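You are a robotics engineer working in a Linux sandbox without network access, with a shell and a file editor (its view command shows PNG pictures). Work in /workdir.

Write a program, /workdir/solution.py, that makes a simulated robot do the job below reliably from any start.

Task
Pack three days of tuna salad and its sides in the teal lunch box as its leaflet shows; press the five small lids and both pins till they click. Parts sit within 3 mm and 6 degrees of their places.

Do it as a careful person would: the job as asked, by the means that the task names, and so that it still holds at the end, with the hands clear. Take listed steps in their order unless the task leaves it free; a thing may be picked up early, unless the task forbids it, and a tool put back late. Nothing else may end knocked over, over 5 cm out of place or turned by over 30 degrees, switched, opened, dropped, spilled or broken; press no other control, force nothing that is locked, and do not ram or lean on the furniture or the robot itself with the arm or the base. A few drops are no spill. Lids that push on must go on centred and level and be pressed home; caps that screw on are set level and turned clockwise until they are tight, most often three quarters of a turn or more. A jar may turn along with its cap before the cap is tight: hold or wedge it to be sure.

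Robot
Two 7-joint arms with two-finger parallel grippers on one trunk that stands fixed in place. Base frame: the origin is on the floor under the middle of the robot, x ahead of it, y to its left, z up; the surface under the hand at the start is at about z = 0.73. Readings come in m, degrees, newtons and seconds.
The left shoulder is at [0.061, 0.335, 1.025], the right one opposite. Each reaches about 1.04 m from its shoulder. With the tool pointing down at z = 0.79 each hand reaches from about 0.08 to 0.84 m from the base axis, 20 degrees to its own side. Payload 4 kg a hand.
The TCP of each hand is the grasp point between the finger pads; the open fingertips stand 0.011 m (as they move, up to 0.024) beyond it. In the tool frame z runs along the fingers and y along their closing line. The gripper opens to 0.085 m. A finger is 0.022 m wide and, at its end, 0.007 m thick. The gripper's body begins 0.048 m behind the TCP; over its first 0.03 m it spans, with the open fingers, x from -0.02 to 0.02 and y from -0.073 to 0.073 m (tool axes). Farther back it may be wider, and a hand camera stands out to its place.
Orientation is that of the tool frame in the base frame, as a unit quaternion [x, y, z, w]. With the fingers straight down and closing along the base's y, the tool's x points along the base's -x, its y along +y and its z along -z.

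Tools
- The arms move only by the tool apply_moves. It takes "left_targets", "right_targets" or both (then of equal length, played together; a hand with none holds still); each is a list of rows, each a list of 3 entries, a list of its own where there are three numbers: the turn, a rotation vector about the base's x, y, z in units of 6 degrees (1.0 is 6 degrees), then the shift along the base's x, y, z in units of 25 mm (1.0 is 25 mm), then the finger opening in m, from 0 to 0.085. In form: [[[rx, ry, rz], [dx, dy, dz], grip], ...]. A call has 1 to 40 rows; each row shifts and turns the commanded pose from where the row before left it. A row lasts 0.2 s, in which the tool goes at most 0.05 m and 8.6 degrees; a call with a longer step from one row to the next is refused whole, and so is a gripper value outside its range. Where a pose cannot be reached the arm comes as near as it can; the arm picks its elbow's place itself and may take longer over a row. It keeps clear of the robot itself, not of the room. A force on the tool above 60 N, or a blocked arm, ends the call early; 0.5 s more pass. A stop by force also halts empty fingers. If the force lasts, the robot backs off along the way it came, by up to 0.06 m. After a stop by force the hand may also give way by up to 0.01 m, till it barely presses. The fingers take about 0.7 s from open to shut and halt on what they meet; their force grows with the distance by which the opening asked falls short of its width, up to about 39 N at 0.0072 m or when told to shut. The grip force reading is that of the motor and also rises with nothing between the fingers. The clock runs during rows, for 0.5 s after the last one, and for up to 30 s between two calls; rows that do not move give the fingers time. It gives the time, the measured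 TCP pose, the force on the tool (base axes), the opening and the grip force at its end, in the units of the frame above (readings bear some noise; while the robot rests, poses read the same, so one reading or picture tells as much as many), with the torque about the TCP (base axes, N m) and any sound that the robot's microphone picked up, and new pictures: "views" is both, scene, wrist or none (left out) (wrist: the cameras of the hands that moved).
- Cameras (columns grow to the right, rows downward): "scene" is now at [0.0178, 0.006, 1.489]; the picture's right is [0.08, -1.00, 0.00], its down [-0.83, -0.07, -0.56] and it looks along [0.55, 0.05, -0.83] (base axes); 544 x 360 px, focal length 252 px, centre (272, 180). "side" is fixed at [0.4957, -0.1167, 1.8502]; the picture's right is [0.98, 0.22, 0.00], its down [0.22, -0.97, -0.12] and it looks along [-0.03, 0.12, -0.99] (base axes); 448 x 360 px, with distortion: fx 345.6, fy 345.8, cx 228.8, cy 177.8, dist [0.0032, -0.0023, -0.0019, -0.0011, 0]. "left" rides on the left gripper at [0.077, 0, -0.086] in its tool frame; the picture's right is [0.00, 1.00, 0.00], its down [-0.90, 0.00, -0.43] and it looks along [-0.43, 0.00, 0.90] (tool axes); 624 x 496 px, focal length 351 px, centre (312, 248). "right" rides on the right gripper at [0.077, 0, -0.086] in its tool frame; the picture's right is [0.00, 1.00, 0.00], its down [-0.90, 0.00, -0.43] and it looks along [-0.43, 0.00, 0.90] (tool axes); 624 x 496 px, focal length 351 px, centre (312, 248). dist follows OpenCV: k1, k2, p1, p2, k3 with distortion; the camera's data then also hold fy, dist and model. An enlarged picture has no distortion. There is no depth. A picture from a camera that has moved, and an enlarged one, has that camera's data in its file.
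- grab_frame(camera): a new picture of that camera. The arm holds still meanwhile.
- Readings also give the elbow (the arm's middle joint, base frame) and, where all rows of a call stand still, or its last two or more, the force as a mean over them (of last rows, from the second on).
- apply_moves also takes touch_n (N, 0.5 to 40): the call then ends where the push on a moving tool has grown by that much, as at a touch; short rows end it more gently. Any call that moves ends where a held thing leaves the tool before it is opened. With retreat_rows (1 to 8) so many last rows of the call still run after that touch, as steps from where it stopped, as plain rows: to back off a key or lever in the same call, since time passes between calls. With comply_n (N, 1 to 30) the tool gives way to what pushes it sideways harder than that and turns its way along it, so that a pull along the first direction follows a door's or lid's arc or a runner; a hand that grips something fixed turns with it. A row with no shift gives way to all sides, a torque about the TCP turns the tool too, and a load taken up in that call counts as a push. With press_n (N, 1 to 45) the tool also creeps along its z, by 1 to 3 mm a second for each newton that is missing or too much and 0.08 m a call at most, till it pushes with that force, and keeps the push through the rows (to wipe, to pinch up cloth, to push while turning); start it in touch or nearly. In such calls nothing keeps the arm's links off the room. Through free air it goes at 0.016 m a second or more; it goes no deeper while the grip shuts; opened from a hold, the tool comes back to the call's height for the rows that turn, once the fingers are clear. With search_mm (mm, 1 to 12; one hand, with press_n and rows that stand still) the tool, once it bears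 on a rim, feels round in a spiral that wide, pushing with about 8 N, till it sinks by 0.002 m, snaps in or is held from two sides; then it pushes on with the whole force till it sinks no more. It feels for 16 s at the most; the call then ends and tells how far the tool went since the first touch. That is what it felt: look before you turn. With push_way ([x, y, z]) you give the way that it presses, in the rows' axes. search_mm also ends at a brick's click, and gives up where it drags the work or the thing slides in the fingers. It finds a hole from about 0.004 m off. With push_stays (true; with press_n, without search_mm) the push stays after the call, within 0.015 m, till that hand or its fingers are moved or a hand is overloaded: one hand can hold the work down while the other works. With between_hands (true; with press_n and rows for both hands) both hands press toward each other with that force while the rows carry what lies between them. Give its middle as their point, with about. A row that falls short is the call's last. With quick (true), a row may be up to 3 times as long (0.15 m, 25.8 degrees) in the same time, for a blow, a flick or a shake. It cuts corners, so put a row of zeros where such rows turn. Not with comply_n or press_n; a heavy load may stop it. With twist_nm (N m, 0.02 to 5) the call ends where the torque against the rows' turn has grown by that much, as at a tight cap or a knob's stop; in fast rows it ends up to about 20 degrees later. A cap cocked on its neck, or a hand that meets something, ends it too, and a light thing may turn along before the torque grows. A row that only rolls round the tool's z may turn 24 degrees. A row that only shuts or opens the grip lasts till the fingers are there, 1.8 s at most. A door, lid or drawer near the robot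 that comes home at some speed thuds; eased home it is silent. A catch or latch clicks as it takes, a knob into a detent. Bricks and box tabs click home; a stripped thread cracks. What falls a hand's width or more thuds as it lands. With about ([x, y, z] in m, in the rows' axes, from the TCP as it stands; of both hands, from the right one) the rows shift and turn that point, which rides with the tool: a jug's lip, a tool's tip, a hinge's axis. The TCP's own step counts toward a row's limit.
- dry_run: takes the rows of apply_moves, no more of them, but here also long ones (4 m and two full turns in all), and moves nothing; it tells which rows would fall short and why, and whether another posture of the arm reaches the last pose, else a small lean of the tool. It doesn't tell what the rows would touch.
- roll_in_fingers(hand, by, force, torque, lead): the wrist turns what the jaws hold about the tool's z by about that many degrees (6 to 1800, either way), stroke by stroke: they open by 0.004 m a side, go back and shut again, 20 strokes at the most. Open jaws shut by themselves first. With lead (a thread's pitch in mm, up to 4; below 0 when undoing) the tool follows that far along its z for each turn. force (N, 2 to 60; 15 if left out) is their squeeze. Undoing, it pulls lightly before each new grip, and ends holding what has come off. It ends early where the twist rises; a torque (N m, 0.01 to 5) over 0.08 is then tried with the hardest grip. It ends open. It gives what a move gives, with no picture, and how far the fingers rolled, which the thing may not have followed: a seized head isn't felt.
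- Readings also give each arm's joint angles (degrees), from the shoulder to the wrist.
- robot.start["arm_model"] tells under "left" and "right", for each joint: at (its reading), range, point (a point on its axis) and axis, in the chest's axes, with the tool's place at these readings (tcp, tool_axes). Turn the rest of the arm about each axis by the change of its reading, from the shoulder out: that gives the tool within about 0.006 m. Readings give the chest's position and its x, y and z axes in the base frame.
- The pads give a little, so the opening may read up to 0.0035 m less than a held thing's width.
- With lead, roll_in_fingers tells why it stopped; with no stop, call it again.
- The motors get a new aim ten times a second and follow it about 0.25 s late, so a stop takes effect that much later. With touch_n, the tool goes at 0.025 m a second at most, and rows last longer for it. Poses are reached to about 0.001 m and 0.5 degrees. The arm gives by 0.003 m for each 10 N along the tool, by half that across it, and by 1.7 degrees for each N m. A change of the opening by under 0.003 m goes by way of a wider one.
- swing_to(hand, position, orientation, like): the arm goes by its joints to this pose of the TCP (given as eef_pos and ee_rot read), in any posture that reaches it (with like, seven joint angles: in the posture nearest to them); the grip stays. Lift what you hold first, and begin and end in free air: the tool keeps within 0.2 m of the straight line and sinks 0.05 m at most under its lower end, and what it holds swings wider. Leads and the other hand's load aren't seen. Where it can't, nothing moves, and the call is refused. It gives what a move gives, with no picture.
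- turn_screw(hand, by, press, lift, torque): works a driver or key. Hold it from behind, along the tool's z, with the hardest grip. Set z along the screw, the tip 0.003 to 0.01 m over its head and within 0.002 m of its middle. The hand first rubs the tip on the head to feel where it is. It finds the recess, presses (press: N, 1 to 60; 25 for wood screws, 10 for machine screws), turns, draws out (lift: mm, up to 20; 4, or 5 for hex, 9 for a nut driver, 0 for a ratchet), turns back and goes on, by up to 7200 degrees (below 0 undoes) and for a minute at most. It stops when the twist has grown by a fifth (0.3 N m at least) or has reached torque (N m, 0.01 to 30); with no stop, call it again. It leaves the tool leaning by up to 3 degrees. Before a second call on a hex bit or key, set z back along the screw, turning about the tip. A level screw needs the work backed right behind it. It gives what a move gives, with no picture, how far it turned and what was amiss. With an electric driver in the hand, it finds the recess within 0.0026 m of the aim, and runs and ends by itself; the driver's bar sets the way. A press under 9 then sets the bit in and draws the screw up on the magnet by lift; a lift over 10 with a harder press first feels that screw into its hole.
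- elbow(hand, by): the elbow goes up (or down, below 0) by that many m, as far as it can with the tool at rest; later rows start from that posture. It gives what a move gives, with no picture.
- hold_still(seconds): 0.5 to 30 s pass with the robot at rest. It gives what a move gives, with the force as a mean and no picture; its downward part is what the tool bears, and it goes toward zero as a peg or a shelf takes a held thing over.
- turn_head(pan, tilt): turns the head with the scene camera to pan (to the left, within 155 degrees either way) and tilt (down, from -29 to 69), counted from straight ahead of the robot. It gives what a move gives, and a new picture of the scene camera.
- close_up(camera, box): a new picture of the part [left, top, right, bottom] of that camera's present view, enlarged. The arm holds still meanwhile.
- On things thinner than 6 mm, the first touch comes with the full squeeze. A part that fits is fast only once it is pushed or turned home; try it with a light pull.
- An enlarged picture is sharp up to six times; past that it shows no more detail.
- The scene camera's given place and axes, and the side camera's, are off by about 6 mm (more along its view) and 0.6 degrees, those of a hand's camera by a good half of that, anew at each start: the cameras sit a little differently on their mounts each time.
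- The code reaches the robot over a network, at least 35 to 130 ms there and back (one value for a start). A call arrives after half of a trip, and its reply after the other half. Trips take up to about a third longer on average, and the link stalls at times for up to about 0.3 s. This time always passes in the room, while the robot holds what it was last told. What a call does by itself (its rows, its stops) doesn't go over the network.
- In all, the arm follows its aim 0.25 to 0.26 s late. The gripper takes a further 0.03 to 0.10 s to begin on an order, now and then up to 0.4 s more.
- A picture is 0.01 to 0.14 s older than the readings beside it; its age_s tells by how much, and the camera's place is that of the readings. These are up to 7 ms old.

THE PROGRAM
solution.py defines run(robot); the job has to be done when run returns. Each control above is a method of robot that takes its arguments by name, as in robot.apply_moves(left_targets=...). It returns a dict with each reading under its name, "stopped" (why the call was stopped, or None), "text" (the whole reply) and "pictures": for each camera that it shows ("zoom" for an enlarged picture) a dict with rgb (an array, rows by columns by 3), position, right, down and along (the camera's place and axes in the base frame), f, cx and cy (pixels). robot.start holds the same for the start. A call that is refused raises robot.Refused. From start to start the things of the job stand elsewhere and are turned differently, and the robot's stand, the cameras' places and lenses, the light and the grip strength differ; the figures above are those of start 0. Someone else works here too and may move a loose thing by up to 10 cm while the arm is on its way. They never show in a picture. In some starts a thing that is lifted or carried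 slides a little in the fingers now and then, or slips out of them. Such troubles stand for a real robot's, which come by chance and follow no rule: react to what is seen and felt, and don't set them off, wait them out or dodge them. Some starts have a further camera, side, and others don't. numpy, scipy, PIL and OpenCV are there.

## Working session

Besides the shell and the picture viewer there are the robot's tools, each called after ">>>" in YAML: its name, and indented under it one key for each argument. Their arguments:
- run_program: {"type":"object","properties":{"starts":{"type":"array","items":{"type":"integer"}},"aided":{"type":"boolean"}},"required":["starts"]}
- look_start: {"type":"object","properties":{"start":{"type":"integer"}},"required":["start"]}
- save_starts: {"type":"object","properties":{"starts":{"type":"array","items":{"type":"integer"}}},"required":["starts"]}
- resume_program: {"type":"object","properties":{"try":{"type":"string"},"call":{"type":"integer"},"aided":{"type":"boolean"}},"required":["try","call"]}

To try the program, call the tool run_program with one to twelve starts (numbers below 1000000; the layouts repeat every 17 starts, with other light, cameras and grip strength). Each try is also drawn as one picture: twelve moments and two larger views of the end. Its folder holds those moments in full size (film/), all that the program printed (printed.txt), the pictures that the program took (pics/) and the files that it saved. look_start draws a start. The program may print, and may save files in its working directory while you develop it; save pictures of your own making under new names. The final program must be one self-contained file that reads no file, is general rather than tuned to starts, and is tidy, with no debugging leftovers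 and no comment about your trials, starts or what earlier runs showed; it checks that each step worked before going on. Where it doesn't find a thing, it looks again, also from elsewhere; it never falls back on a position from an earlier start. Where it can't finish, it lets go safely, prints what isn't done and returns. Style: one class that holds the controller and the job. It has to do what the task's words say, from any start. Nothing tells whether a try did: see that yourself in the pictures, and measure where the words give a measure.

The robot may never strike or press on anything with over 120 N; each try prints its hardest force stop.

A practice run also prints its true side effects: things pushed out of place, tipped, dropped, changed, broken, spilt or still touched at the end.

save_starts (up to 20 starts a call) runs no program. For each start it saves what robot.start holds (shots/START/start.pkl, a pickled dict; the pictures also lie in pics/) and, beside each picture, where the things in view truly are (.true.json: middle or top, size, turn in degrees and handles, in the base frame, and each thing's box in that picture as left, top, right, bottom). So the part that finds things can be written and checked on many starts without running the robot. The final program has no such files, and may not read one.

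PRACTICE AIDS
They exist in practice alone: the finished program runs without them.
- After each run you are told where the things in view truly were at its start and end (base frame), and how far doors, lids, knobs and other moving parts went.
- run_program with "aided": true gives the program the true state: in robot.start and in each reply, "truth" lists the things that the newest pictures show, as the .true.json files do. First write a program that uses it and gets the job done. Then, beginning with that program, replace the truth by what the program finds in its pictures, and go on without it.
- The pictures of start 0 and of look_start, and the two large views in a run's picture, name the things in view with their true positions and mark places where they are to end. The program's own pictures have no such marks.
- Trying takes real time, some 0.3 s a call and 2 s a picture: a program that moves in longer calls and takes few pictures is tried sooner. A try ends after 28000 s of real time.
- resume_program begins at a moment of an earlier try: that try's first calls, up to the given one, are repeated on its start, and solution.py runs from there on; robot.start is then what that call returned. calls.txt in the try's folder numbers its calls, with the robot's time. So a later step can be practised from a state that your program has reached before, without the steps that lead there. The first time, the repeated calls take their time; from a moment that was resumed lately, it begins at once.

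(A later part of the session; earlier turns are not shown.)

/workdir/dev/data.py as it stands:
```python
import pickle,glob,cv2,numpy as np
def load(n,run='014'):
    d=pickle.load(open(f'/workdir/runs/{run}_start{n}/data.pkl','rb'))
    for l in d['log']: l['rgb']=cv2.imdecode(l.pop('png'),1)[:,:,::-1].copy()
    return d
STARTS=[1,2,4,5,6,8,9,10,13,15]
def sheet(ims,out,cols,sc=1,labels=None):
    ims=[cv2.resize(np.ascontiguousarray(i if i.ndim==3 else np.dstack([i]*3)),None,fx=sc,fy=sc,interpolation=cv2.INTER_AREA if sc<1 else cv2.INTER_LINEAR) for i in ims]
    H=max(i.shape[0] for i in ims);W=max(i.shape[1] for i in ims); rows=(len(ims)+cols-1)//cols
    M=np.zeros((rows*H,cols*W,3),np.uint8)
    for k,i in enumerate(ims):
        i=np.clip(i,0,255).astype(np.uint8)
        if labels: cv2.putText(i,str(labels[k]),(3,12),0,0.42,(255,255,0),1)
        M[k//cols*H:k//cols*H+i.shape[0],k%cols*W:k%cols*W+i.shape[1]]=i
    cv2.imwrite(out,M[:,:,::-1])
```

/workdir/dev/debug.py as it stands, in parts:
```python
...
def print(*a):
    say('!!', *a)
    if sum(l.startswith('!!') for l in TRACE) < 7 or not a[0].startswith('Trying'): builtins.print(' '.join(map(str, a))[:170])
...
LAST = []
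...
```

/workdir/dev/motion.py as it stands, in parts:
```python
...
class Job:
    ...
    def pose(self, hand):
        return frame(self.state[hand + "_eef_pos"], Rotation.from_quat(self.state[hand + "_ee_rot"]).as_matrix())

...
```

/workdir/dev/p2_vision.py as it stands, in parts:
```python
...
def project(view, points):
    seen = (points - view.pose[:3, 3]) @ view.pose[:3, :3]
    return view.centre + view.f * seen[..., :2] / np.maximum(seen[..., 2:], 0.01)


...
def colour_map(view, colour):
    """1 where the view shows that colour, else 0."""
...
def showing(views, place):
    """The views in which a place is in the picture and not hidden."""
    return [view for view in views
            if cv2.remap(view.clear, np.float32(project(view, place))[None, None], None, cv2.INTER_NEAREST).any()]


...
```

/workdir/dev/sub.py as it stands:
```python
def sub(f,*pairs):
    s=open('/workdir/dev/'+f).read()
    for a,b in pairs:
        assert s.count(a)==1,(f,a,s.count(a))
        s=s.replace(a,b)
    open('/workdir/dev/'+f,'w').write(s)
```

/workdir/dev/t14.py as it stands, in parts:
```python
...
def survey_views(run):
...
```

```bash
cd /workdir; sed -n 1,380p dev/p3_job.py
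```

```text
# --------------------------------------------------------------------------------------------------------- job

TOUCH = 4
PAUSE = [[0, 0, 0], [0, 0, 0]]
TRIES = 8
# Sideways offsets in mm at which a part feels for its seat, one after the other.
FEELS = [(0, 0), (0, 0), (1.2, 0), (-1.2, 0), (0, 1.2), (0, -1.2), (2, 2), (-2, -2), (2, -2), (-2, 2)]


class LunchPacker:
    """Works with one arm at a time while the other is parked. A RuntimeError stands for a setback."""

    def __init__(self, robot):
        self.robot, self.state, self.hand = robot, dict(robot.start), HANDS[0]
        self.opening, self.load = dict.fromkeys(HANDS, WIDEST), dict.fromkeys(HANDS)
        self.drifts = {hand: [] for hand in HANDS}
        self.mounts, self.gains = dict.fromkeys(HANDS, np.eye(4)), dict.fromkeys(HANDS, np.float32(1))
        self.things = [SimpleNamespace(name=name, number=number, shape=shape, pose=None, known=False, clicked=False,
                                       covered=False) for name, shape in KINDS.items() for number in range(shape.count)]
        self.stack, self.floors, self.shunned = self.things[:1], FLOORS, []
        self.grid = grid_over(*TABLE)
        self.board, self.clutter = None, np.zeros((0, 3))

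    # ---- moving

    def tool(self):
        axes = Rotation.from_quat(self.state[self.hand + "_ee_rot"]).as_matrix()
        return frame(self.state[self.hand + "_eef_pos"], axes)

    def width(self):
        return self.state[self.hand + "_width"]

    def play(self, rows, **guard):
        """Runs rows of turn and shift; tells whether a touch ended them."""
        hand, thing = self.hand, self.load[self.hand]
        for first in range(0, len(rows), 40):
            targets = [[*row, self.opening[hand]] for row in rows[first:first + 40]]
            reply = self.robot.apply_moves(**{hand + "_targets": targets}, **guard)
            self.state.update(reply)
            if reply["stopped"]:
                break
        if thing:
            thing.pose = self.tool() @ thing.hold
            thing.clicked |= any(sound in str(reply.get("heard")) for sound in ("snap", "click"))
            if self.width() < thing.shape.width - (0.004 if thing.shape.width > 0.01 else 0.0017):
                self.load[hand], thing.known = None, False
                raise RuntimeError(f"the {thing.name} slipped out of the fingers")
        if reply["stopped"] and not guard:
            raise RuntimeError(reply["stopped"])
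        return bool(reply["stopped"])

    def heading(self):
        """The tool's heading, counted on beyond a half turn the way that the wrist is wound."""
        heading = heading_and_lean(self.tool()[:3, :3])[0]
        wrist = self.state[self.hand + "_joint angles"][6] * self.state["arm_model"][self.hand]["axis"][6][2]
        return heading if abs(heading) < 150 else heading % 360 - 360 * (wrist < 0)

    def move(self, *goals, start=None, pace=0.045, still=0, **guard):
        """Goes from the measured pose through the goals in straight lines."""
        here, heading, rows = self.tool() if start is None else start, self.heading(), []
        for goal in goals:
            poses = way(here, heading, goal, pace)
            rows += [[(Rotation.from_matrix(after[:3, :3] @ before[:3, :3].T).as_rotvec(degrees=True) / 6).tolist(),
                      ((after - before)[:3, 3] / 0.025).tolist()] for before, after in zip(poses, poses[1:])] + [PAUSE]
            here, heading = goal, heading_and_lean(goal[:3, :3])[0]
        return self.play(rows[:-1] + [PAUSE] * still, **guard)

    def route(self, goal):
        """The way to the goal: up as far as the things in between need, across, and down."""
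        here, thing = self.tool(), self.load[self.hand]
        blocks = hand_blocks(self.width(), max(self.width(), self.opening[self.hand]))
        riding = [block(np.linspace(x0, x1, 9), np.linspace(-y, y, 9), [front]) for x0, x1, _, y, front in blocks]
        riding += [carry(thing.hold, thing.shape.body[::3])] if thing else []
        level = min(SURVEY_HEIGHT, passing_height(self.grid, np.vstack([self.bodies(thing), self.clutter]),
                                                  way(here, self.heading(), goal, 0.01), np.vstack(riding)))

        def climb(pose):
            rise = level - pose[2, 3]
            top = within_reach(self.hand, raised(pose, rise))
            if rise < 0.003:
                return []
            straight = apart(top, raised(pose, rise))[0] < 0.001
            return [top] if straight else [within_reach(self.hand, raised(pose, min(rise, 0.05))), top]

        return climb(here) + climb(goal)[::-1] + [goal]

    def travel(self, goal):
        for _ in range(2):
            self.move(*self.route(goal), still=2)
            if np.all(np.less(apart(self.tool(), goal), (0.012, 5))):
                return
        self.fail(goal, f"the {self.hand} arm falls short")

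    def creep(self, goals, pace):
        """Goes slowly through the goals, guarded by touch; tells whether it touched something.

        From the second goal on it makes up only half of the error that it reads, as the rest is the joints' play.
        """
        start = self.tool()
        for goal in goals:
            if self.move(goal, start=start, pace=pace, touch_n=TOUCH):
                return True
            start = (goal + self.tool()) / 2
        return False

    def grip(self, opening):
        self.opening[self.hand] = opening
        self.play([PAUSE] * 2)

    def park(self):
        side = np.sign(SHOULDERS[self.hand][1])
        self.travel(frame((0.35, side * 0.55, 1.0), tool_axes(side * 30)))

    def use(self, hand):
        if hand != self.hand:
            self.park()
            self.hand = hand

    def fail(self, tool, why):
        """Gives up a try; later plans avoid this pose of the tool."""
        self.shunned.append((self.hand, tool))
        raise RuntimeError(why)

    # ---- looking

    def look(self):
        picture = self.robot.grab_frame(camera=self.hand)["pictures"][self.hand]
        axes = Rotation.from_matrix(np.column_stack([picture[axis] for axis in ("right", "down", "along")]))
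        felt = self.tool() @ MOUNT
        self.drifts[self.hand].append(np.r_[felt[:3, 3] - picture["position"],
                                            (Rotation.from_matrix(felt[:3, :3]) * axes.inv()).as_rotvec()])
        return self.develop(SimpleNamespace(
            hand=self.hand, rgb=np.ascontiguousarray(picture["rgb"], np.uint8), f=picture["f"], opening=self.width(),
            centre=np.array([picture["cx"], picture["cy"]]) - 0.5, place=np.array(picture["position"]), axes=axes))

    def develop(self, view):
        """Places a picture by the calibration and the arm's readings, balances it and masks the gripper."""
        drift = np.mean(self.drifts[view.hand][-8:], axis=0)
        view.tool = frame(view.place + drift[:3], (Rotation.from_rotvec(drift[3:]) * view.axes).as_matrix()) @ inv(MOUNT)
        view.pose, view.image = view.tool @ MOUNT @ self.mounts[view.hand], balanced(view.rgb, self.gains[view.hand])
        view.clear, view.maps = np.ones(view.rgb.shape[:2], np.uint8), {}
        return blot_out(view, [carry(view.tool, piece) for piece in hand_pieces(view.opening)])

    def survey(self, hands, shift=(0, 0)):
        views = []
        for hand in hands:
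            self.use(hand)
            self.opening[hand], own = WIDEST, []
            for x, y, heading, pitch in SURVEY:
                if hand == "left":
                    y, heading = 2 * MIDLINE - y, -heading
                self.travel(frame((x + shift[0], y + shift[1], SURVEY_HEIGHT), tool_axes(heading, pitch)))
                own.append(self.look())
            views += [self.develop(view) for view in own]
        return views

    def sightings(self, views, shape, area, floors, wanted):
        """Where a kind of part is seen in the area, each with a worth that exceeds 1 where there is little doubt."""
        upset, found = floors is not FLOORS, []
        sunk = {floor + shape.radius - shape.marks[0][2][0, 2] for floor in floors if shape.heart and upset}
        for rough in islice(colour_peaks(views, shape, area, {*floors, *sunk}), shape.count + 6):
            count = len(showing(views, upper_middle(shape, rough)[:3, 3]))
            if sum(worth > 1 for worth, _, _ in found) < wanted and count > 1 and self.is_vacant(shape, rough):
                pose, sure = measure(views, shape, rough, floors, upset)
                like = likeness(views, shape, pose)
                if sure > 0.48 and like > 0.25:
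                    found.append(((sure + like) * count / (count + 1), shape, pose))
        return found

    def identify(self, views, reach=1.0):
        """Finds the things whose places aren't known. One that was lost may have fallen, also on other things."""
        for name, shape in KINDS.items():
            wanted = [thing for thing in self.things if thing.name == name and not thing.known]
            if not wanted:
                continue
            if wanted[0].pose is None:
                found = self.sightings(views, shape, TABLE, FLOORS, len(wanted))
            else:
                area = (wanted[0].pose[:3, 3], reach) if reach < 0.5 else TABLE
                floors = tuple(np.arange(self.floors[0], solid(self.top())[:, 2].max() + 0.007, 0.012))
                found = [sighting for form in (shape, FALLEN.get(name)) if form
                         for sighting in self.sightings(views, form, area, floors, len(wanted))]
            for _, form, pose in sorted(found, key=lambda sighting: -sighting[0]):
                if wanted and self.is_vacant(form, pose):
                    wanted[-1].shape = form
                    self.record(wanted.pop(), pose)

    def is_vacant(self, shape, pose):
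        middle = carry(pose, UP * shape.height / 2)
        return not any(inside(thing, middle, 0.002) for thing in self.things if thing.known and not thing.shape.large)

    def record(self, thing, pose):
        """Notes where a thing is; whatever is packed goes along with the lunch box."""
        pose = levelled(thing.shape, pose, self.floors)
        if thing is self.top() and thing.pose is not None:
            shift = pose @ inv(thing.pose)
            for packed in self.stack:
                packed.pose = shift @ packed.pose
        thing.pose, thing.known = pose, True

    def top(self):
        """The uppermost of box, tier and box lid that is packed."""
        return [thing for thing in self.stack if thing.shape.large][-1]

    def map_table(self):
        """Calibrates the cameras, finds the parts, and maps the board and whatever else stands around."""
        views = self.survey(HANDS)
        self.mounts, self.gains = calibrate(views)
        views = [self.develop(view) for view in views]
        self.identify(views)
        self.find_lost()
        board = self.top().pose[2, 3]
        table, board = self.floors = board - (FLOORS[1] - FLOORS[0]), board
        self.board = cv2.morphologyEx(np.uint8(colour_layer(views, "wood", self.grid, board) > 0.4),
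                                      cv2.MORPH_OPEN, np.ones((5, 5)))
        points = relief(views, self.grid, np.r_[table - 0.003:0.85:0.003, 0.85:1.0:0.006])
        points = points[points[:, 2] > board + 0.005]
        for thing in self.things:
            points = points[~inside(thing, np.minimum(points, (1, 1, solid(thing)[:, 2].max())), 0.01)]
            around = carry(thing.pose, thing.shape.body + np.sign(thing.shape.body) * 0.006)
            paint(self.board, self.grid, around, int(thing.shape.stands and abs(thing.pose[2, 3] - board) < 0.001))
        company = KDTree(points).query_ball_point(points, 0.025, return_length=True)
        self.clutter = points[(points[:, 2] < board + 0.04) | (company > 50)]

    def find_lost(self):
        """Looks for things whose places aren't known: first with the nearer hand, then from elsewhere with both."""
        free = [hand for hand in HANDS if not self.load[hand]]
        for shift in ((0, 0), (0.04, 0.06), (-0.06, -0.06), None):
            lost = [thing for thing in self.things if not thing.known]
            if not lost:
                return
            if shift is None:
                raise LookupError("can't find the " + ", the ".join(thing.name for thing in lost))
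            near = {HANDS[int(thing.pose[1, 3] < MIDLINE)] for thing in lost if thing.pose is not None}
            hands = [hand for hand in free if hand in near and not any(shift)] or free
            self.identify(self.survey(hands, shift), reach=1.0 if any(shift) else 0.28)

    def refit(self, thing, views):
        """Measures a thing where it is believed to be; gives how far off that was, or None if it isn't there."""
        others = [other for other in self.things if other is not thing and other.known and (
            any(other is load for load in self.load.values())
            or thing.shape.hollow and not other.shape.large and inside(thing, other.pose[:3, 3], 0))]
        views = [blot_out(view, map(solid, others)) for view in views]
        lean = 0.3 if thing.shape.large else 1.5
        pose, sure = best_fit(views, thing.shape, [thing.pose], (1, 1, 0.4, lean, lean, 0.7), (0.31, 0.25, 0.25))
        moved = best_fit(views, thing.shape, [thing.pose], (3, 3, 2, lean, lean, 2))
        if moved[1] > sure + 0.05:
            pose, sure = moved
        if sure < 0.45 or not (thing.shape.round or thing in self.stack) and likeness(views, thing.shape, pose) < 0.1:
            return None
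        off = misfit(thing.shape, pose, thing.pose)[0]
        self.record(thing, pose)
        return off

    def confirm(self, thing, views):
        """Makes sure that a thing is at rest where it is believed to be."""
        for _ in range(3):
            off = self.refit(thing, views)
            if off is not None and off < 0.0025:
                return
            if off is None:
                break
            views = [self.look()]
        thing.known = False
        raise RuntimeError(f"the {thing.name} isn't where it was")

    def inspect(self, *things):
        """Confirms things that lie together, from two sides."""
        place = carry(things[0].pose, UP * things[0].shape.height) + (-0.04, 0, 0.09)
        tools = [frame(place + (0, 0.03 * side, 0), tool_axes(50 * side, 10)) for side in (1, -1)]
        self.use(min(HANDS, key=lambda hand: max(strain(hand, tool) for tool in tools) + 0.5 * (hand != self.hand)))
        self.opening[self.hand], views = WIDEST, []
        for tool in tools:
            self.travel(within_reach(self.hand, tool))
            views.append(self.look())
        for thing in things:
            self.confirm(thing, views)

    def check_hold(self, thing, view):
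        """Measures how a thing sits in the fingers; gives how far and by what angle it has slid."""
        before, pads = view.tool @ thing.hold, view.tool @ frame((0, 0, fingertip(view.opening) - 0.003))

        def fit(sag, pitch, spread, doubt):
            guess = pads @ frame(axes=turn("y", pitch)) @ inv(pads) @ raised(before, -sag * MM)
            pose, sure = fit_edges([view], thing.shape.edges, guess, spread, view.tool)
            return pose, sure - doubt - 0.002 * (abs(sag) + abs(pitch))

        fits = [fit(sag, 0, (0.7, 0.3, 2 if sag else 1, 0.7, 0.7, 0.5), 0) for sag in (0, 5, 10, -5)]
        fits += [fit(sag, 0, (2, 0.3, 2, 1, 3, 0.5), 0.04) for sag in (0, 7)]
        if max(sure for _, sure in fits) < 0.55:
            fits += [fit(sag, pitch, (4, 1, 4, 5, 6, 2), 0.04) for sag in (0, 7) for pitch in range(-45, 46, 15)]
        pose, sure = max(fits, key=lambda fit: fit[1])
        thing.hold, thing.firm = inv(view.tool) @ pose, sure > 0.45
        thing.pose = self.tool() @ thing.hold
        return misfit(thing.shape, pose, before)

    # ---- planning

    def bodies(self, but):
        return np.vstack([np.zeros((0, 3)), *(solid(thing) for thing in self.things if thing.known and thing is not but)])

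    def holds(self, thing, pose, grips):
        """For each hand and grip, the price of holding the thing at this pose, and its best turn about its own axis."""
        shape, floor = thing.shape, carry(pose, thing.shape.body)[:, 2].min()
        around = grid_over(pose[:3, 3], 0.16, 0.008)
        hard = np.vstack([self.bodies(thing), cell_places(around, np.ones(around.size, bool), floor)])
        soft = np.vstack([self.clutter, cell_places(self.grid, self.board > 0, self.floors[1])[::3]])
        hard, soft = (points[(norm(points[:, :2] - pose[:2, 3], axis=1) < 0.13 + shape.radius)
                             & (points[:, 2] >= floor + spare)] for points, spare in ((hard, 0), (soft, 0.003)))
        blocks = hand_blocks(shape.width, shape.width + 0.006)
        prices, poses = np.full((len(HANDS), len(grips)), np.inf), {}
        for yaw in range(0, 360, 9 if shape.round else 360):
            turned = pose @ frame(axes=turn("z", yaw))
            for index, grip in enumerate(grips):
                tool = turned @ grip
                lean = 180 - tilt(tool)
                if lean > 63 or abs(tool[2, 1]) > 0.5:
                    continue
                gap, soft_gap = clearance(tool, blocks, hard), clearance(tool, blocks, soft)
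                price = (lean / 60 + (lean / 55) ** 4 + abs(tool[2, 1]) + 3 * max(0, 1 - gap / 0.006) ** 2
                         + 10 * (gap < 0) + 2 * min(2.5, max(0, 1 - soft_gap / 0.006) ** 2) + (grip[1, 3] / 0.05) ** 2)
                for row, hand in enumerate(HANDS):
                    effort = max(strain(hand, tool), strain(hand, tool @ frame((0, 0, -0.045))))
                    failures = sum(other == hand and np.all(np.less(apart(tool, failed), (0.06, 20)))
                                   for other, failed in self.shunned)
                    total = price + 0.3 * effort + 3 * effort ** 4 + 1.5 * failures
                    if effort < 1.2 and total < prices[row, index]:
                        prices[row, index], poses[row, index] = total, turned
        return SimpleNamespace(prices=prices, poses=poses)

    def free_places(self, thing):
        """Roomy places on the board, in reach of both arms, where the thing can be set down in between."""
        free = self.board.copy()
        for other in self.things:
            if other is not thing:
                paint(free, self.grid, solid(other), 0)
        free[tuple(np.int32((self.clutter[:, :2] - self.grid.corner) / self.grid.cell).T)] = 0
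        room = cv2.distanceTransform(free, cv2.DIST_L2, 5) * self.grid.cell - thing.shape.radius
        places, room = cell_places(self.grid, room > 0.006, self.floors[1]), room[room > 0.006]
        far = np.max([norm((places - shoulder)[:, :2], axis=1) for shoulder in SHOULDERS.values()], axis=0)
        chosen = []
        for place in places[np.argsort(np.maximum(far - 0.66, 0) / 3 - np.minimum(room, 0.03) + 0.01 * far)]:
            if len(chosen) < 4 and all(norm(place - other) > 0.05 for other in chosen):
                chosen.append(place)
        return chosen

    def plan(self, thing, goal):
        """The first leg of the cheapest way to the goal: straight there, or by way of a free place for a new grip."""
        shape, holder = thing.shape, next((hand for hand in HANDS if self.load[hand]), None)
        lying = bool(shape.heart and tilt(thing.pose) > 45)
        grips = grips_on(shape, lying) + ([inv(thing.hold)] if holder else [])
        start = self.holds(thing, thing.pose, grips)
        end = self.holds(thing, facing_like(goal, thing.pose) if shape is KINDS[thing.name] else thing.pose, grips)
        if holder:
            start.prices[:] = np.inf
            start.prices[HANDS.index(holder), -1] = 0
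            end.prices[:, -1] += 5 * (not thing.firm)
        ends = [(0, end)]

        def cheapest(node):
            return min(((rest + np.min(node.prices + other.prices), other) for rest, other in ends), key=lambda way: way[0])

        for legs in (1, 2):
            if cheapest(start)[0] < start.prices.min() + end.prices.min() + legs:
                break
            places = self.free_places(thing)
            if legs == 1:
                rests = [frame(place, turn("z", yaw)) for place in places if shape.stands
                         for yaw in range(0, 360, 360 if shape.round else 90)]
                rests += [thing.home] if holder and shape.large else []
            else:
                rests = [laid_down(shape, place, yaw) for place in places[:2] if lying for yaw in range(0, 360, 45)]
            nodes = [self.holds(thing, rest, grips) for rest in rests]
            ends += [(1 + cheapest(node)[0], node) for node in nodes]
        price, node = cheapest(start)
        if not np.isfinite(price):
            raise LookupError(f"there is no way to grip the {thing.name}")
        choice = np.unravel_index(np.argmin(start.prices + node.prices), node.prices.shape)
```

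```bash
cd /workdir; sed -n 380,600p dev/p3_job.py
```

```text
        choice = np.unravel_index(np.argmin(start.prices + node.prices), node.prices.shape)
        return SimpleNamespace(hand=HANDS[choice[0]], grip=grips[choice[1]], start=start.poses.get(choice),
                               end=node.poses[choice], final=node is end)

    # ---- handling

    def opening_at(self, thing, tool):
        """How wide the fingers open around a thing: by half of the room that is behind them, within bounds."""
        room = clearance(tool, hand_blocks(thing.shape.width, thing.shape.width), self.bodies(thing))
        return thing.shape.width + np.clip(room, 0.004, 0.009)

    def back_off(self, shape):
        self.move(within_reach(self.hand, self.tool() @ frame((0, 0, -shape.depth - 0.025))), still=2)

    def grasp(self, shape, tool):
        """Creeps in to the tool's pose and shuts the fingers; gives how far off they are, once they hold the part."""
        opening, deeper = self.opening[self.hand], 0.002 * (shape.height < 0.005)
        self.creep([tool @ frame((0, 0, z)) for z in (-shape.depth - 0.003, deeper)], pace=0.004)
        if (inv(tool) @ self.tool())[2, 3] > -0.003:
            self.grip(0.0)
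            if abs(self.width() - shape.width) < (0.003 if shape.width > 0.01 else 0.0015):
                return frame((inv(self.tool()) @ tool)[:3, 3] * (1, 0, 1))
            self.grip(opening)
        self.back_off(shape)
        return None

    def make_room(self, thing, tool):
        """If a taller neighbour leaves a finger no room, spreads the fingers over the thing to ease it aside."""
        shape, opening, around = thing.shape, self.opening[self.hand], self.bodies(thing)
        taller = around[around[:, 2] > solid(thing)[:, 2].max() + 0.004]
        if clearance(tool, hand_blocks(shape.width, opening), taller) < 0.001:
            self.grip(max(0.0, shape.width - 0.02))
            self.creep([tool @ frame((0, 0, -shape.depth - 0.003))], pace=0.004)
            self.grip(opening + 0.01)
            self.grip(opening)

    def pick(self, thing, grip):
        self.opening[self.hand] = self.opening_at(thing, thing.pose @ grip)
        self.travel(thing.pose @ grip @ frame((0, 0, -thing.shape.depth - 0.025)))
        self.confirm(thing, [self.look()])
        self.make_room(thing, thing.pose @ grip)
        off = self.grasp(thing.shape, thing.pose @ grip)
        if off is None:
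            self.fail(thing.pose @ grip, f"the fingers didn't get hold of the {thing.name}")
        self.load[self.hand], thing.hold, thing.home = thing, off @ inv(grip), thing.pose
        thing.firm, thing.clicked = True, False

    def release(self, thing):
        self.load[self.hand] = None
        self.grip(self.opening_at(thing, self.tool()))
        self.back_off(thing.shape)

    def turn_over(self, thing):
        """Passes a fallen thing to the other hand, which takes it by what should be its top."""
        giver, taker, shape = self.hand, HANDS[self.hand == "left"], KINDS[thing.name]
        self.travel(meeting(giver, shape.round))
        self.check_hold(thing, self.look())
        middle = thing.pose @ frame(UP * thing.shape.height / 2)
        poses = [middle @ frame(axes=turn("z", yaw) @ turn("y", 180 if shape.round else 90)) @ frame(-UP * shape.height / 2)
                 for yaw in range(0, 360, 5 if shape.round else 180)]
        pose, grip = min(product(poses, [grip for grip in grips_on(shape, False) if tilt(grip) > 179]),
                         key=lambda choice: apart(np.matmul(*choice), meeting(taker, shape.round))[1])
        self.hand, self.opening[taker] = taker, shape.width + 0.016
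        try:
            self.move(pose @ grip @ frame((0, 0, -0.06)), still=2)
            off = self.grasp(shape, pose @ grip)
            if off is None:
                raise RuntimeError(f"the {taker} hand didn't get hold of the {thing.name}")
        except RuntimeError:
            self.use(giver)
            raise
        self.hand = giver
        self.release(thing)
        self.use(taker)
        self.load[taker], thing.shape, thing.pose, thing.hold, thing.firm = thing, shape, pose, off @ inv(grip), True

    def hover(self, thing, goal, rise):
        """Carries the thing to above the goal and measures how it sits in the fingers there."""
        self.travel(raised(goal @ inv(thing.hold), rise))
        view, firm = self.look(), thing.firm
        if np.any(np.greater(self.check_hold(thing, view), (0.012, 10))) and thing.firm or firm > thing.firm:
            raise RuntimeError(f"the {thing.name} has slid in the fingers")
        return view

    def set_down(self, thing, goal):
        """Puts the thing on the board, to be gripped anew."""
        self.hover(thing, goal, 0.03)
        tool = goal @ inv(thing.hold)
        self.creep([raised(tool, 0.012), raised(tool, -0.005)], pace=0.002)
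        if thing.firm and abs(thing.pose[2, 3] - goal[2, 3]) > 0.006:
            self.fail(tool, f"the {thing.name} didn't come to rest on the board")
        self.release(thing)
        self.confirm(thing, [self.look()])

    def lower(self, thing, goal, step):
        """Lowers the thing into its seat and presses it home; tells whether it got there."""
        tool = goal @ inv(thing.hold)
        self.creep([raised(tool, height) for height in (step.entry + 0.01, step.entry + 0.003, -0.01)], pace=0.002)
        left = thing.pose[2, 3] - goal[2, 3]
        if step.push and left < step.entry - 0.002 and (not thing.clicked if thing.shape.clicks else left > 0.0015):
            self.move(raised(self.tool(), -max(left, 0.004) - 0.0008 * step.push), pace=0.002, touch_n=step.push)
            left = thing.pose[2, 3] - goal[2, 3]
        return thing.clicked if thing.shape.clicks else left < max(0.0028, step.entry / 4)

    def seat(self, thing, goal, base, step):
        """Puts the thing into its place on the base, which is measured once more from above it."""
        top, place = self.top(), inv(base.pose) @ goal
        rise = max(step.entry, solid(top)[:, 2].max() - goal[2, 3] if top.shape.hollow else 0) + 0.02
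        view = self.hover(thing, goal, rise)
        for x, y in FEELS:
            if not thing.shape.large:
                self.confirm(top, [view])
            if base.shape.round:
                self.refit(base, [view])
            goal = frame((x * MM, y * MM, 0)) @ base.pose @ place
            if self.lower(thing, goal, step):
                self.release(thing)
                thing.pose = base.pose @ place
                if not thing.clicked:
                    self.verify(thing)
                return
            self.move(raised(self.tool(), goal[2, 3] + rise - thing.pose[2, 3]), pace=0.01, still=2)
            view = self.look()
            self.check_hold(thing, view)
        thing.firm = False
        self.fail(goal @ inv(thing.hold), f"the {thing.name} doesn't go into its place")

    def verify(self, thing):
        """Measures a thing that has just been let go; a long one shows its height and lean only from the sides."""
        if thing.shape.large or not thing.shape.stands:
            self.inspect(thing)
        else:
            view = self.look()
            self.refit(self.top(), [view])
            self.confirm(thing, [view])

    def is_packed(self, thing, base, step):
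        """Whether a thing has clicked home or is seen in its place; a near miss gets a second look."""
        if any(self.load.values()) or thing.shape is not KINDS[thing.name]:
            return False
        if thing.shape.clicks:
            return thing.clicked
        off = np.divide(misfit(thing.shape, thing.pose, base.pose @ step.seat), (0.0028, 4)).max()
        if 1 < off < 2 and not thing.shape.large:
            self.inspect(thing, self.top())
            off = np.divide(misfit(thing.shape, thing.pose, base.pose @ step.seat), (0.0028, 4)).max()
        return off <= 1

    def pack(self, step):
        """Does one step of the leaflet, and tries again after a setback."""
        loose = [thing for thing in self.things if thing.name == step.name and thing not in self.stack]
        thing = max(loose, key=lambda thing: thing.pose[1, 3])
        base = next(thing for thing in self.stack if thing.name == step.on and not thing.covered)
        for _ in range(TRIES):
            try:
                self.find_lost()
                if self.is_packed(thing, base, step):
                    thing.pose, base.covered = facing_like(thing.pose, base.pose @ step.seat), base.shape.round
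                    self.stack.append(thing)
                    return
                in_hand = any(self.load.values())
                if thing.shape.large and not in_hand:
                    self.inspect(self.top())
                leg = self.plan(thing, base.pose @ step.seat)
                self.use(leg.hand)
                if not in_hand:
                    thing.pose = leg.start
                    self.pick(thing, leg.grip)
                if thing.shape is not KINDS[thing.name]:
                    self.turn_over(thing)
                elif leg.final:
                    self.seat(thing, leg.end, base, step)
                else:
                    self.set_down(thing, leg.end)
            except (RuntimeError, self.robot.Refused) as setback:
                print(f"Trying again: {setback}.")
        raise LookupError(f"the {step.name} couldn't be put in its place")

    def finish(self):
        """Puts back what is still held and takes the hands clear."""
        for hand in HANDS:
            thing = self.load[hand]
            if thing:
                self.use(hand)
                tool = frame((thing.home - thing.pose)[:3, 3]) @ self.tool()
                self.travel(within_reach(hand, raised(tool, 0.05)))
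                self.move(raised(tool, -0.03), touch_n=TOUCH)
                self.release(thing)
        self.park()

    def run(self):
        done = 0
        try:
            self.map_table()
            for step in STEPS:
                self.pack(step)
                done += 1
            print("The lunch box is packed and pinned shut.")
        except (LookupError, RuntimeError, self.robot.Refused) as trouble:
            print(f"Stopped: {trouble}. Not done: {', '.join(step.name for step in STEPS[done:])}.")
        try:
            self.finish()
        except (RuntimeError, self.robot.Refused) as trouble:
            print(f"The hands aren't clear: {trouble}.")


def run(robot):
    LunchPacker(robot).run()
```

```bash
cd /workdir; cat dev/debug.py dev/drops.py; cat dev/t14.py dev/t18.py; cat dev/an dev/lg
```

```text
import pickle, time, traceback, builtins
NAMES={'box':'teal lunch box','tier':'green upper tier','box lid':'lunch box lid','ice pack':'ice pack','crackers':'cracker stack','divider':'tier divider','orange lid':'salad tub lid','tub':'tuna salad tub','onion':'diced onion pot','celery':'diced celery pot','mustard':'mustard pot','mayonnaise':'mayonnaise pot'}
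np.set_printoptions(suppress=True, linewidth=200)
TRACE = []
def say(*a): TRACE.append(' '.join(map(str, a)))
def print(*a):
    say('!!', *a)
    if sum(l.startswith('!!') for l in TRACE) < 7 or not a[0].startswith('Trying'): builtins.print(' '.join(map(str, a))[:170])
def _mm(v): return np.round(np.asarray(v) * 1000, 1).tolist()
def _pp(p):
    h, l = heading_and_lean(p[:3, :3]); return '%s h%.0f l%.0f' % (np.round(p[:3, 3], 3).tolist(), h, np.degrees(norm(l)))
_fit = fit_edges
LAST = []
def fit_edges(views, edges, pose, *a, **k):
    r = _fit(views, edges, pose, *a, **k); LAST.append((views, pose, r)); del LAST[:-40]; return r
class Spy:
    def __init__(s, robot, job): s._r, s._j, s.start, s.Refused, s.n = robot, job, robot.start, robot.Refused, 0
    def __getattr__(s, name):
        def call(**k):
            s.n += 1; r = getattr(s._r, name)(**k)
            if r.get('truth'): s._j.truth = r['truth']
            if r.get('heard') or r.get('stopped'): say('      call', s.n, 'heard', r.get('heard'), '|', (r.get('stopped') or '')[:150], '| F', r.get(s._j.hand + '_force'))
            extra = [q for q in r if 'reach' in q or 'short' in q]
            if extra: say('      call', s.n, [(q, r[q]) for q in extra])
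            return r
        return call
class Dbg(LunchPacker):
    def __init__(s, robot):
        s.truth, s.log, s.nview = [], [], 0
        super().__init__(Spy(robot, s))
    def err(s, t):
        c = carry(t.pose, UP * t.shape.height / 2)
        T = [np.subtract(c, q['centre']) for q in s.truth if q['name'] == NAMES.get(t.name)]
        return 'err %s' % _mm(min(T, key=norm)) if T and norm(min(T, key=norm)) < 0.03 else ''
    def look(s):
        v = super().look(); s.nview += 1; v.no = s.nview; return v
    def keep(s, tag, t, views, before, after, sure):
        s.log.append(dict(tag=tag, name=t.name, fallen=t.shape is not KINDS[t.name], before=before, after=after, sure=sure, truth=s.truth, time=s.state['time'], call=s.robot.n, things=[(t.name, t.pose, t.known, any(t is q for q in s.stack), t.shape is not KINDS[t.name]) for t in s.things], floors=s.floors, views=[
            dict(no=v.no, hand=v.hand, jpg=cv2.imencode('.jpg', v.rgb[:, :, ::-1], [1, 95])[1], clear=cv2.imencode('.png', v.clear)[1], pose=v.pose, tool=v.tool, f=v.f, centre=v.centre, gain=s.gains[v.hand], opening=v.opening) for v in views]))
        return len(s.log) - 1
    def identify(s, views, *a, **k):
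        lost = [t for t in s.things if not t.known]; t0 = time.time(); was = [(s.things.index(t), t.pose) for t in lost]
        super().identify(views, *a, **k)
        k = s.keep('survey', s.things[0], views, was, [(t.name, t.pose) for t in s.things], 0)
        say('#%d identify %.0fs' % (k, time.time() - t0), '; '.join('%s%s %s t%.0f %s' % (t.name, ' FALLEN' * (t.shape is not KINDS[t.name]), np.round(t.pose[:3, 3], 3).tolist(), tilt(t.pose), s.err(t)) if t.known else t.name + ' MISSING' for t in sorted(lost, key=lambda t: (t.known, t.known and tilt(t.pose) < 1))))
    def sightings(s, views, shape, area, floors, wanted):
        f = super().sightings(views, shape, area, floors, wanted)
        if floors != FLOORS: say('    sightings', 'fallen' if any(shape is q for q in FALLEN.values()) else 'upright', ['%.2f %s t%.0f' % (w, np.round(p[:3, 3], 3).tolist(), tilt(p)) for w, _, p in f])
        return f
    def turn_over(s, t):
        say('  TURN OVER', t.name, 'call', s.robot.n); super().turn_over(t); say('  turned over', s.state['left_joint angles'], s.state['right_joint angles'])
    def map_table(s):
        super().map_table(); say('mapped', s.state['time'], len(s.clutter), s.floors)
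        s.log.append(dict(tag='map', clutter=s.clutter, board=s.board, things=[(t.name, t.pose) for t in s.things]))
    def refit(s, t, views):
        before = t.pose; off = super().refit(t, views); wide = LAST[-1][2][1] > LAST[-2][2][1] + 0.05; V, _, (pose, sure) = LAST[-1 if wide else -2]
        say('   #%d refit %s sure %.2f%s like %.2f d %s tilt %.1f %s' % (s.keep('refit', t, V, before, pose, sure), t.name, sure, 'w' * wide, likeness(V, t.shape, pose), _mm((pose - before)[:3, 3]), tilt(pose), s.err(t)))
        return off
    def check_hold(s, t, view):
        before = t.hold; LAST.clear(); r = super().check_hold(t, view); d = t.hold @ inv(before); sure = max(l[2][1] for l in LAST)
        say('   #%d hold %s sure %.2f%s d %s rot %s %s' % (s.keep('hold', t, [view], view.tool @ before, view.tool @ t.hold, sure), t.name, sure, ' WIDE' * (len(LAST) > 6), _mm(d[:3, 3]), np.round(Rotation.from_matrix(d[:3, :3]).as_rotvec(degrees=True), 1).tolist(), s.err(t)))
        return r
    def plan(s, t, goal):
        t0 = time.time(); leg = super().plan(t, goal)
        say('  plan %s %s %s -> %s %s (%.1fs) t=%.0f' % (t.name, leg.hand, _pp(leg.start @ leg.grip) if leg.start is not None else '-', _pp(leg.end @ leg.grip), 'FINAL' if leg.final else 'rest', time.time() - t0, s.state['time']))
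        return leg
    def route(s, goal):
        r = super().route(goal)
        if s.load[s.hand]: say('    carry at %.3f' % max(p[2, 3] for p in r))
        return r
    def travel(s, goal):
        try: super().travel(goal)
        finally:
            d, a = apart(s.tool(), goal)
            if d > 0.007 or a > 2: say('   SHORT travel %.1fmm %.1fdeg' % (d * 1000, a), s.hand, _pp(goal), 'at', _pp(s.tool()), 'strain %.2f' % strain(s.hand, goal), s.state[s.hand + '_joint angles'], 'w', s.width())
    def make_room(s, t, tool):
        n = s.robot.n; super().make_room(t, tool)
        if s.robot.n > n: say('    SPREAD', s.state[s.hand + '_force'])
    def grip(s, opening):
        super().grip(opening)
        if not opening: say('    width', s.width(), s.state[s.hand + '_finger_force'])
    def lower(s, t, goal, step):
        ok = super().lower(t, goal, step)
        say('    lower', ok, _mm((t.pose - goal)[:3, 3]), 'F', s.state[s.hand + '_force'], 'clicked', t.clicked)
        return ok
    def pack(s, step):
        say('STEP', step.name, 't=%.0f' % s.state['time'], 'call', s.robot.n)
        super().pack(step)
        t = s.stack[-1]; say('  done', t.name, 'in box frame', _mm((inv(s.stack[0].pose) @ t.pose)[:3, 3]))
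JOB = Dbg
def run(robot):
    job = JOB(robot)
    try: job.run()
    except Exception: builtins.print(traceback.format_exc()[-600:]); say(traceback.format_exc())
    say('END t=%.0f' % job.state['time'], 'pictures', job.nview, 'cpu %.0f' % time.process_time())
    open('trace.txt', 'w').write('\n'.join(TRACE) + '\n')
    pickle.dump(job.log, open('log.pkl', 'wb'))
CHANCE = {'ice pack': .7, 'tub': .3, 'orange lid': .35, 'tier': .5, 'red lid': .4, 'divider': .6, 'crackers': .7, 'box lid': .6, 'pin': .6}
SPARED = [(0.552, 0.145), (0.64, 0.153), (0.502, 0.245), (0.679, 0.128)]
class Dropper(Dbg):
    """Practice only: lets things go on the way, to exercise the recovery."""
    def __init__(s, robot):
        super().__init__(robot); s.rng = np.random.default_rng(int(robot.start['pictures']['scene']['rgb'].sum()) % 99991); s.armed = False
    def pack(s, step):
        spared = any(norm(s.stack[0].pose[:2, 3] - p) < 0.012 for p in SPARED)
        s.armed = s.rng.random() < CHANCE.get(step.name, .3) and not spared; super().pack(step)
    def play(s, rows, **guard):
        t = s.load[s.hand]
        if s.armed and t and not guard and len(rows) > 6:
            s.armed = False; k = int(s.rng.integers(1, min(len(rows) - 3, 34))) if s.rng.random() < .7 else int(s.rng.integers(1, 4))
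            rows = (rows + [PAUSE] * 6)[:k + 4]
            s.state.update(s.robot.apply_moves(**{s.hand + '_targets': [[*r, min(.085, t.shape.width + .012) if k <= i < k + 3 else 0.0] for i, r in enumerate(rows)]}))
            say('   INJECTED drop of', t.name, 'row', k, 'at', _pp(s.tool()))
            return super().play([PAUSE] * 3)
        return super().play(rows, **guard)
JOB = Dropper
import sys,time,pickle,glob,json,os; sys.path.insert(0,'/workdir/dev')
import data
exec(''.join(open('/workdir/dev/'+f).read() for f in('p1_shapes.py','p2_vision.py','p3_job.py')))
np.set_printoptions(suppress=True,linewidth=170)
NAMES={'box':'teal lunch box','tier':'green upper tier','box lid':'lunch box lid','ice pack':'ice pack','crackers':'cracker stack','divider':'tier divider','orange lid':'salad tub lid','tub':'tuna salad tub','onion':'diced onion pot','celery':'diced celery pot','mustard':'mustard pot','mayonnaise':'mayonnaise pot'}
def truth(n):
    return [q for f in glob.glob('/workdir/shots/%d/pics/*.true.json'%(n%17)) for q in (lambda j:j if isinstance(j,list) else j.get('things',[]))(json.load(open(f)))]
def survey_views(run):
    if run.startswith('014'):
        f='/tmp/sv_%s.pkl'%run
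        if not os.path.exists(f):
            import cal as oldcal
            V=oldcal.views_of(int(run.split('start')[1]))[0][:12]; j=job(); j.drifts={h:[np.zeros(6)] for h in HANDS}
            for v in V: v.opening=v.width; v.place=v.given[:3,3]; v.axes=Rotation.from_matrix(v.given[:3,:3])
            j.mounts,j.gains=calibrate([j.develop(v) for v in V]); V=[j.develop(v) for v in V]
            pickle.dump([dict(hand=v.hand,jpg=cv2.imencode('.jpg',v.rgb[:,:,::-1],[1,97])[1],clear=cv2.imencode('.png',v.clear)[1],pose=v.pose,tool=v.tool,f=v.f,centre=v.centre,gain=j.gains[v.hand],opening=v.opening) for v in V],open(f,'wb'))
        D=pickle.load(open(f,'rb'))
    else:
        f='/tmp/sv_%s.pkl'%run
        if not os.path.exists(f): pickle.dump(pickle.load(open(f'/workdir/runs/{run}/log.pkl','rb'))[0]['views'],open(f,'wb'))
        D=pickle.load(open(f,'rb'))
    V=[]
    for d in D:
        v=SimpleNamespace(**d); v.rgb=cv2.imdecode(d['jpg'],1)[:,:,::-1].copy(); v.image=balanced(v.rgb,np.float32(d['gain'])); v.clear=cv2.imdecode(d['clear'],0); v.maps={}; V.append(v)
    return V
def job():
    return LunchPacker(SimpleNamespace(start={}))
RUNS=['014_start%d'%n for n in(1,2,4,5,6,8,9,10,13,15)]+[r.split('/')[-2] for r in sorted(glob.glob('/workdir/runs/0[1-9]*_start*/log.pkl'))]
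def one(run):
    V=survey_views(run); j=job(); t=time.process_time(); j.identify(V); t=time.process_time()-t; T=truth(int(run.split('start')[1])); s=''; errs=[]
    for th in j.things:
        if not th.known: s+=' MISSING '+th.name; continue
        c=carry(th.pose,UP*th.shape.height/2); d=[norm(c-q['centre']) for q in T if q['name']==NAMES.get(th.name)]
        W=[v for v in V if np.all(abs(project(v,c)-v.centre)<1.1*v.f)]; su=best_fit(W,th.shape,[th.pose],(1,1,1,2,2,1),(0.31,0.25,0.25))[1]; li=likeness(W,th.shape,th.pose)
        if su<0.58 or li<0.42: s+=' [weak %s sure %.2f like %.2f t%.0f]'%(th.name,su,li,tilt(th.pose))
        if th.name in('pin','red lid'):
            if th.name=='pin' and (tilt(th.pose)>3 or abs(th.pose[2,3]-0.745)>0.002): s+=' %s(%.3f,%.3f,%.3f,t%.0f)'%(th.name[0],*th.pose[:3,3],tilt(th.pose))
        elif d and min(d)>0.002 and not(th.name=='orange lid' and min(d)>0.05): s+=' OFF %s %.1f %s'%(th.name,min(d)*1000,np.round(c,3))
        elif d: errs.append(min(d))
    return '%s %.0fs med %.2f%s'%(run,t,np.median(errs)*1000,s)
if __name__=='__main__':
    cv2.setNumThreads(1)
    sel=[r for r in RUNS if not sys.argv[1:] or any(a in r+'$' for a in sys.argv[1:])]
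    if os.environ.get('PROF'):
        import cProfile,pstats; survey_views(sel[0]); cProfile.run('print(one(sel[0]))','/tmp/prof'); pstats.Stats('/tmp/prof').sort_stats('tottime').print_stats(12)
    else:
        from multiprocessing import Pool
        for s in Pool(2).imap(one,sel): print(s,flush=True)
from t14 import *
V=survey_views(sys.argv[1]); sh=KINDS[sys.argv[2]]
for rough in islice(colour_peaks(V,sh,TABLE,FLOORS),5):
    pose,sure=measure(V,sh,rough,FLOORS,False); print(round(np.degrees(np.arctan2(rough[1,0],rough[0,0]))),rough[:3,3].round(3),pose[:3,3].round(3),round(tilt(pose)),round(sure,2),round(likeness(V,sh,pose),2),len(showing(V,upper_middle(sh,rough)[:3,3])))
#!/bin/bash
# an RUN... : only the unusual lines of traces
for r in "$@"; do echo "== $r"; W=${W:-175} /workdir/dev/lg $r | awk '
/^STEP/ {step=$0; shown=0; next}
{odd=0}
/!!|SPREAD|INJECTED|TURN|turned|sightings|SHORT|lower False|identify|WIDE|Traceback|Error|left the tool|thud/ {odd=1}
/ sure 0\.[0-5]/ {odd=1}
/ hold / { if (match($0,/d \[[^]]*\] rot \[[^]]*\]/)) { s=substr($0,RSTART,RLENGTH); gsub(/[^-0-9. ]/," ",s); n=split(s,a," "); for(i=1;i<=n;i++) if (a[i]>4.5||a[i]<-4.5) odd=1 } }
/ err / { if (match($0,/err \[[^]]*\]/)) { s=substr($0,RSTART,RLENGTH); gsub(/[^-0-9. ]/," ",s); n=split(s,a," "); for(i=1;i<=n;i++) if (a[i]>2||a[i]<-2) odd=1 } }
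odd { if(!shown && step) {print step; shown=1}; print }'; done
#!/bin/bash
f=$1/trace.txt; [ -f $f ] || f=$1/printed.txt
sed -e 's/the force on the tool changed by as much as was asked.*| F/TOUCH F/' -e 's/hand out of reach, approached as far as the arm can/OOR/' -e 's/stopped in //' -e 's/heard None | //' $f | cut -c1-${W:-170}
```

```bash
cd /workdir/dev; export OMP_NUM_THREADS=1; python3 - <<'E'
from sub import sub
sub('debug.py',("wide = LAST[-1][2][1] > LAST[-2][2][1] + 0.05;","wide = bool(LAST[-1][2][1] > LAST[-2][2][1] + 0.05);"))
E
python3 t18.py 020_start38 mustard; head -c 1200 ../runs/020_start38/trace.txt; ls ../runs/020_start38; cat show.py
```

```text
0 [ 0.516 -0.002  0.742] [ 0.505 -0.005  0.757] 89 0.44 0.04 7
0 [ 0.446 -0.004  0.742] [ 0.453 -0.004  0.753] 74 0.42 0.17 6
0 [ 0.696 -0.458  0.73 ] [ 0.699 -0.466  0.732] 11 0.22 0.3 4
0 [0.458 0.242 0.73 ] [0.457 0.258 0.738] 84 0.14 0.31 8
0 [0.694 0.312 0.742] [0.696 0.304 0.75 ] 73 0.2 -0.05 4
#0 identify 238s mustard MISSING; red lid [0.419, -0.196, 0.74] t34 ; box [0.652, 0.095, 0.742] t0 err [-0.1, 0.4, -0.4]; tier [0.669, 0.459, 0.742] t0 err [-0.1, 0.3, 0.2]; box lid [0.48, 0.415, 0.742] t0 err [-0.1, 0.2, 0.2]; ice pack [0.538, 0.12, 0.742] t0 err [-0.2, 0.3, -0.2]; crackers [0.482, -0.005, 0.742] t0 err [-0.2, 0.5, -0.5]; divider [0.44, 0.125, 0.747] t0 err [-0.2, 0.3, 1.4]; divider [0.48, 0.125, 0.747] t0 err [-0.2, 0.4, 1.2]; pin [0.452, -0.07, 0.745] t0 ; pin [0.452, -0.12, 0.745] t0 ; orange lid [0.61, -0.178, 0.742] t0 err [0.2, 0.4, 0.0]; orange lid [0.581, -0.084, 0.742] t0 err [0.0, 0.2, 0.0]; orange lid [0.61, -0.266, 0.742] t0 ; red lid [0.489, -0.245, 0.742] t0 ; tub [0.699, -0.147, 0.742] t0 err [0.1, 0.5, 0.5]; tub [0.792, -0.232, 0.73] t0 err [0.3, 0.5, 0.5]; tub [0.592, -0.379, 0.73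] t0 err [0.2, 0.4, 0.5]; mayonnaise [0.675, -0.077, 0.742] t0 err [-0.0, 0.4, 0.2]; onion [0.68, -0.251, 0.742] t0 err [0.3, 0.5, 0.2]; celery [0.467, -0.334, 0.73] t0 err [0.1, 0.3, 0.2]
#1 identify 40s mustard MISSING
#2 identify 12s mustard MISSING
#3 identify 15s mustard MISSING
!! Stopped: can't find the mustard. Not done: ice pack, tub, tub, tub, orange lid, orangecalls.txt
film
film.png
log.pkl
pics
printed.txt
solution.py
trace.txt
# show.py RUN idx... : crops of logged fits (yellow: after)
from tt import *
def views(e):
    V=[]
    for d in e['views']:
        v=SimpleNamespace(**d); v.rgb=cv2.imdecode(d['jpg'],1)[:,:,::-1].copy(); v.image=balanced(v.rgb,np.float32(d['gain'])); v.clear=cv2.imdecode(d['clear'],0); v.maps={}; V.append(v)
    return V
_c={}
def log(run):
    if run not in _c: _c[run]=pickle.load(open(f'/workdir/runs/{run}/log.pkl','rb'))
    return _c[run]
if __name__=='__main__':
    ims=[];L=[]; size=300; cols=4
    for a in sys.argv[1:]:
        if 'start' in a: run=a; continue
        if a[0]=='s': size=int(a[1:]); cols=1200//size; continue
        e=log(run)[int(a.rstrip('f'))]
        for v in views(e):
            ims.append(cv2.resize(v.rgb,(size,size*496//624),interpolation=cv2.INTER_AREA) if a[-1]=='f' else crop(v,(FALLEN if e.get('fallen') else KINDS)[e['name']],e['after'],size)); L.append(run[-3:]+' #'+a+' '+e['tag'])
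    data.sheet(ims,'/tmp/a.png',cols,1,L)
```

```bash
cd /workdir/dev; export OMP_NUM_THREADS=1; cat > t28.py <<'E'
# t28.py RUN x y z colour : crops of survey views round a point, with colour map
from t14 import *
V=survey_views(sys.argv[1]); p=np.array(list(map(float,sys.argv[2:5]))); col=sys.argv[5]; ims=[]
for v in showing(V,p):
    c=project(v,p); r=0.04*v.f/((p-v.pose[:3,3])@v.pose[:3,2])
    M=np.array([[100/r,0,100-c[0]*100/r],[0,100/r,100-c[1]*100/r]])
    a=cv2.warpAffine(np.uint8(np.clip(v.image,0,255)),M,(200,200)); b=cv2.warpAffine(colour_map(v,col)*255,M,(200,200))
    ims.append(np.vstack([a,np.dstack([b]*3)]))
    h=cv2.warpAffine(np.float32(v.maps['hsv'])/50,M,(200,200)); print(v.hand,h[100,100].round(2),np.percentile(h[85:115,85:115].reshape(-1,4),[15,85],axis=0).round(2).tolist())
cv2.imwrite('/tmp/a.png',np.hstack(ims)[:,:,::-1])
E
python3 t28.py 020_start38 0.748 -0.359 0.747 mustard
```

```text
right [55.78  0.25  0.78  0.27] [[35.83, 0.09, 0.58, 0.14], [59.38, 0.26, 0.79, 0.62]]
right [59.98  0.24  0.84  0.06] [[59.98, 0.21, 0.82, 0.06], [59.98, 0.27, 0.84, 0.09]]
right [56.78  0.33  0.78  0.02] [[50.0, 0.28, 0.78, 0.02], [59.86, 0.38, 0.78, 0.05]]
right [59.98  0.24  0.84  0.  ] [[0.0, 0.0, 0.0, 0.0], [59.98, 0.26, 0.84, 0.04]]
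right [59.98  0.26  0.84  0.02] [[59.98, 0.18, 0.84, 0.02], [59.98, 0.27, 0.84, 0.08]]
```

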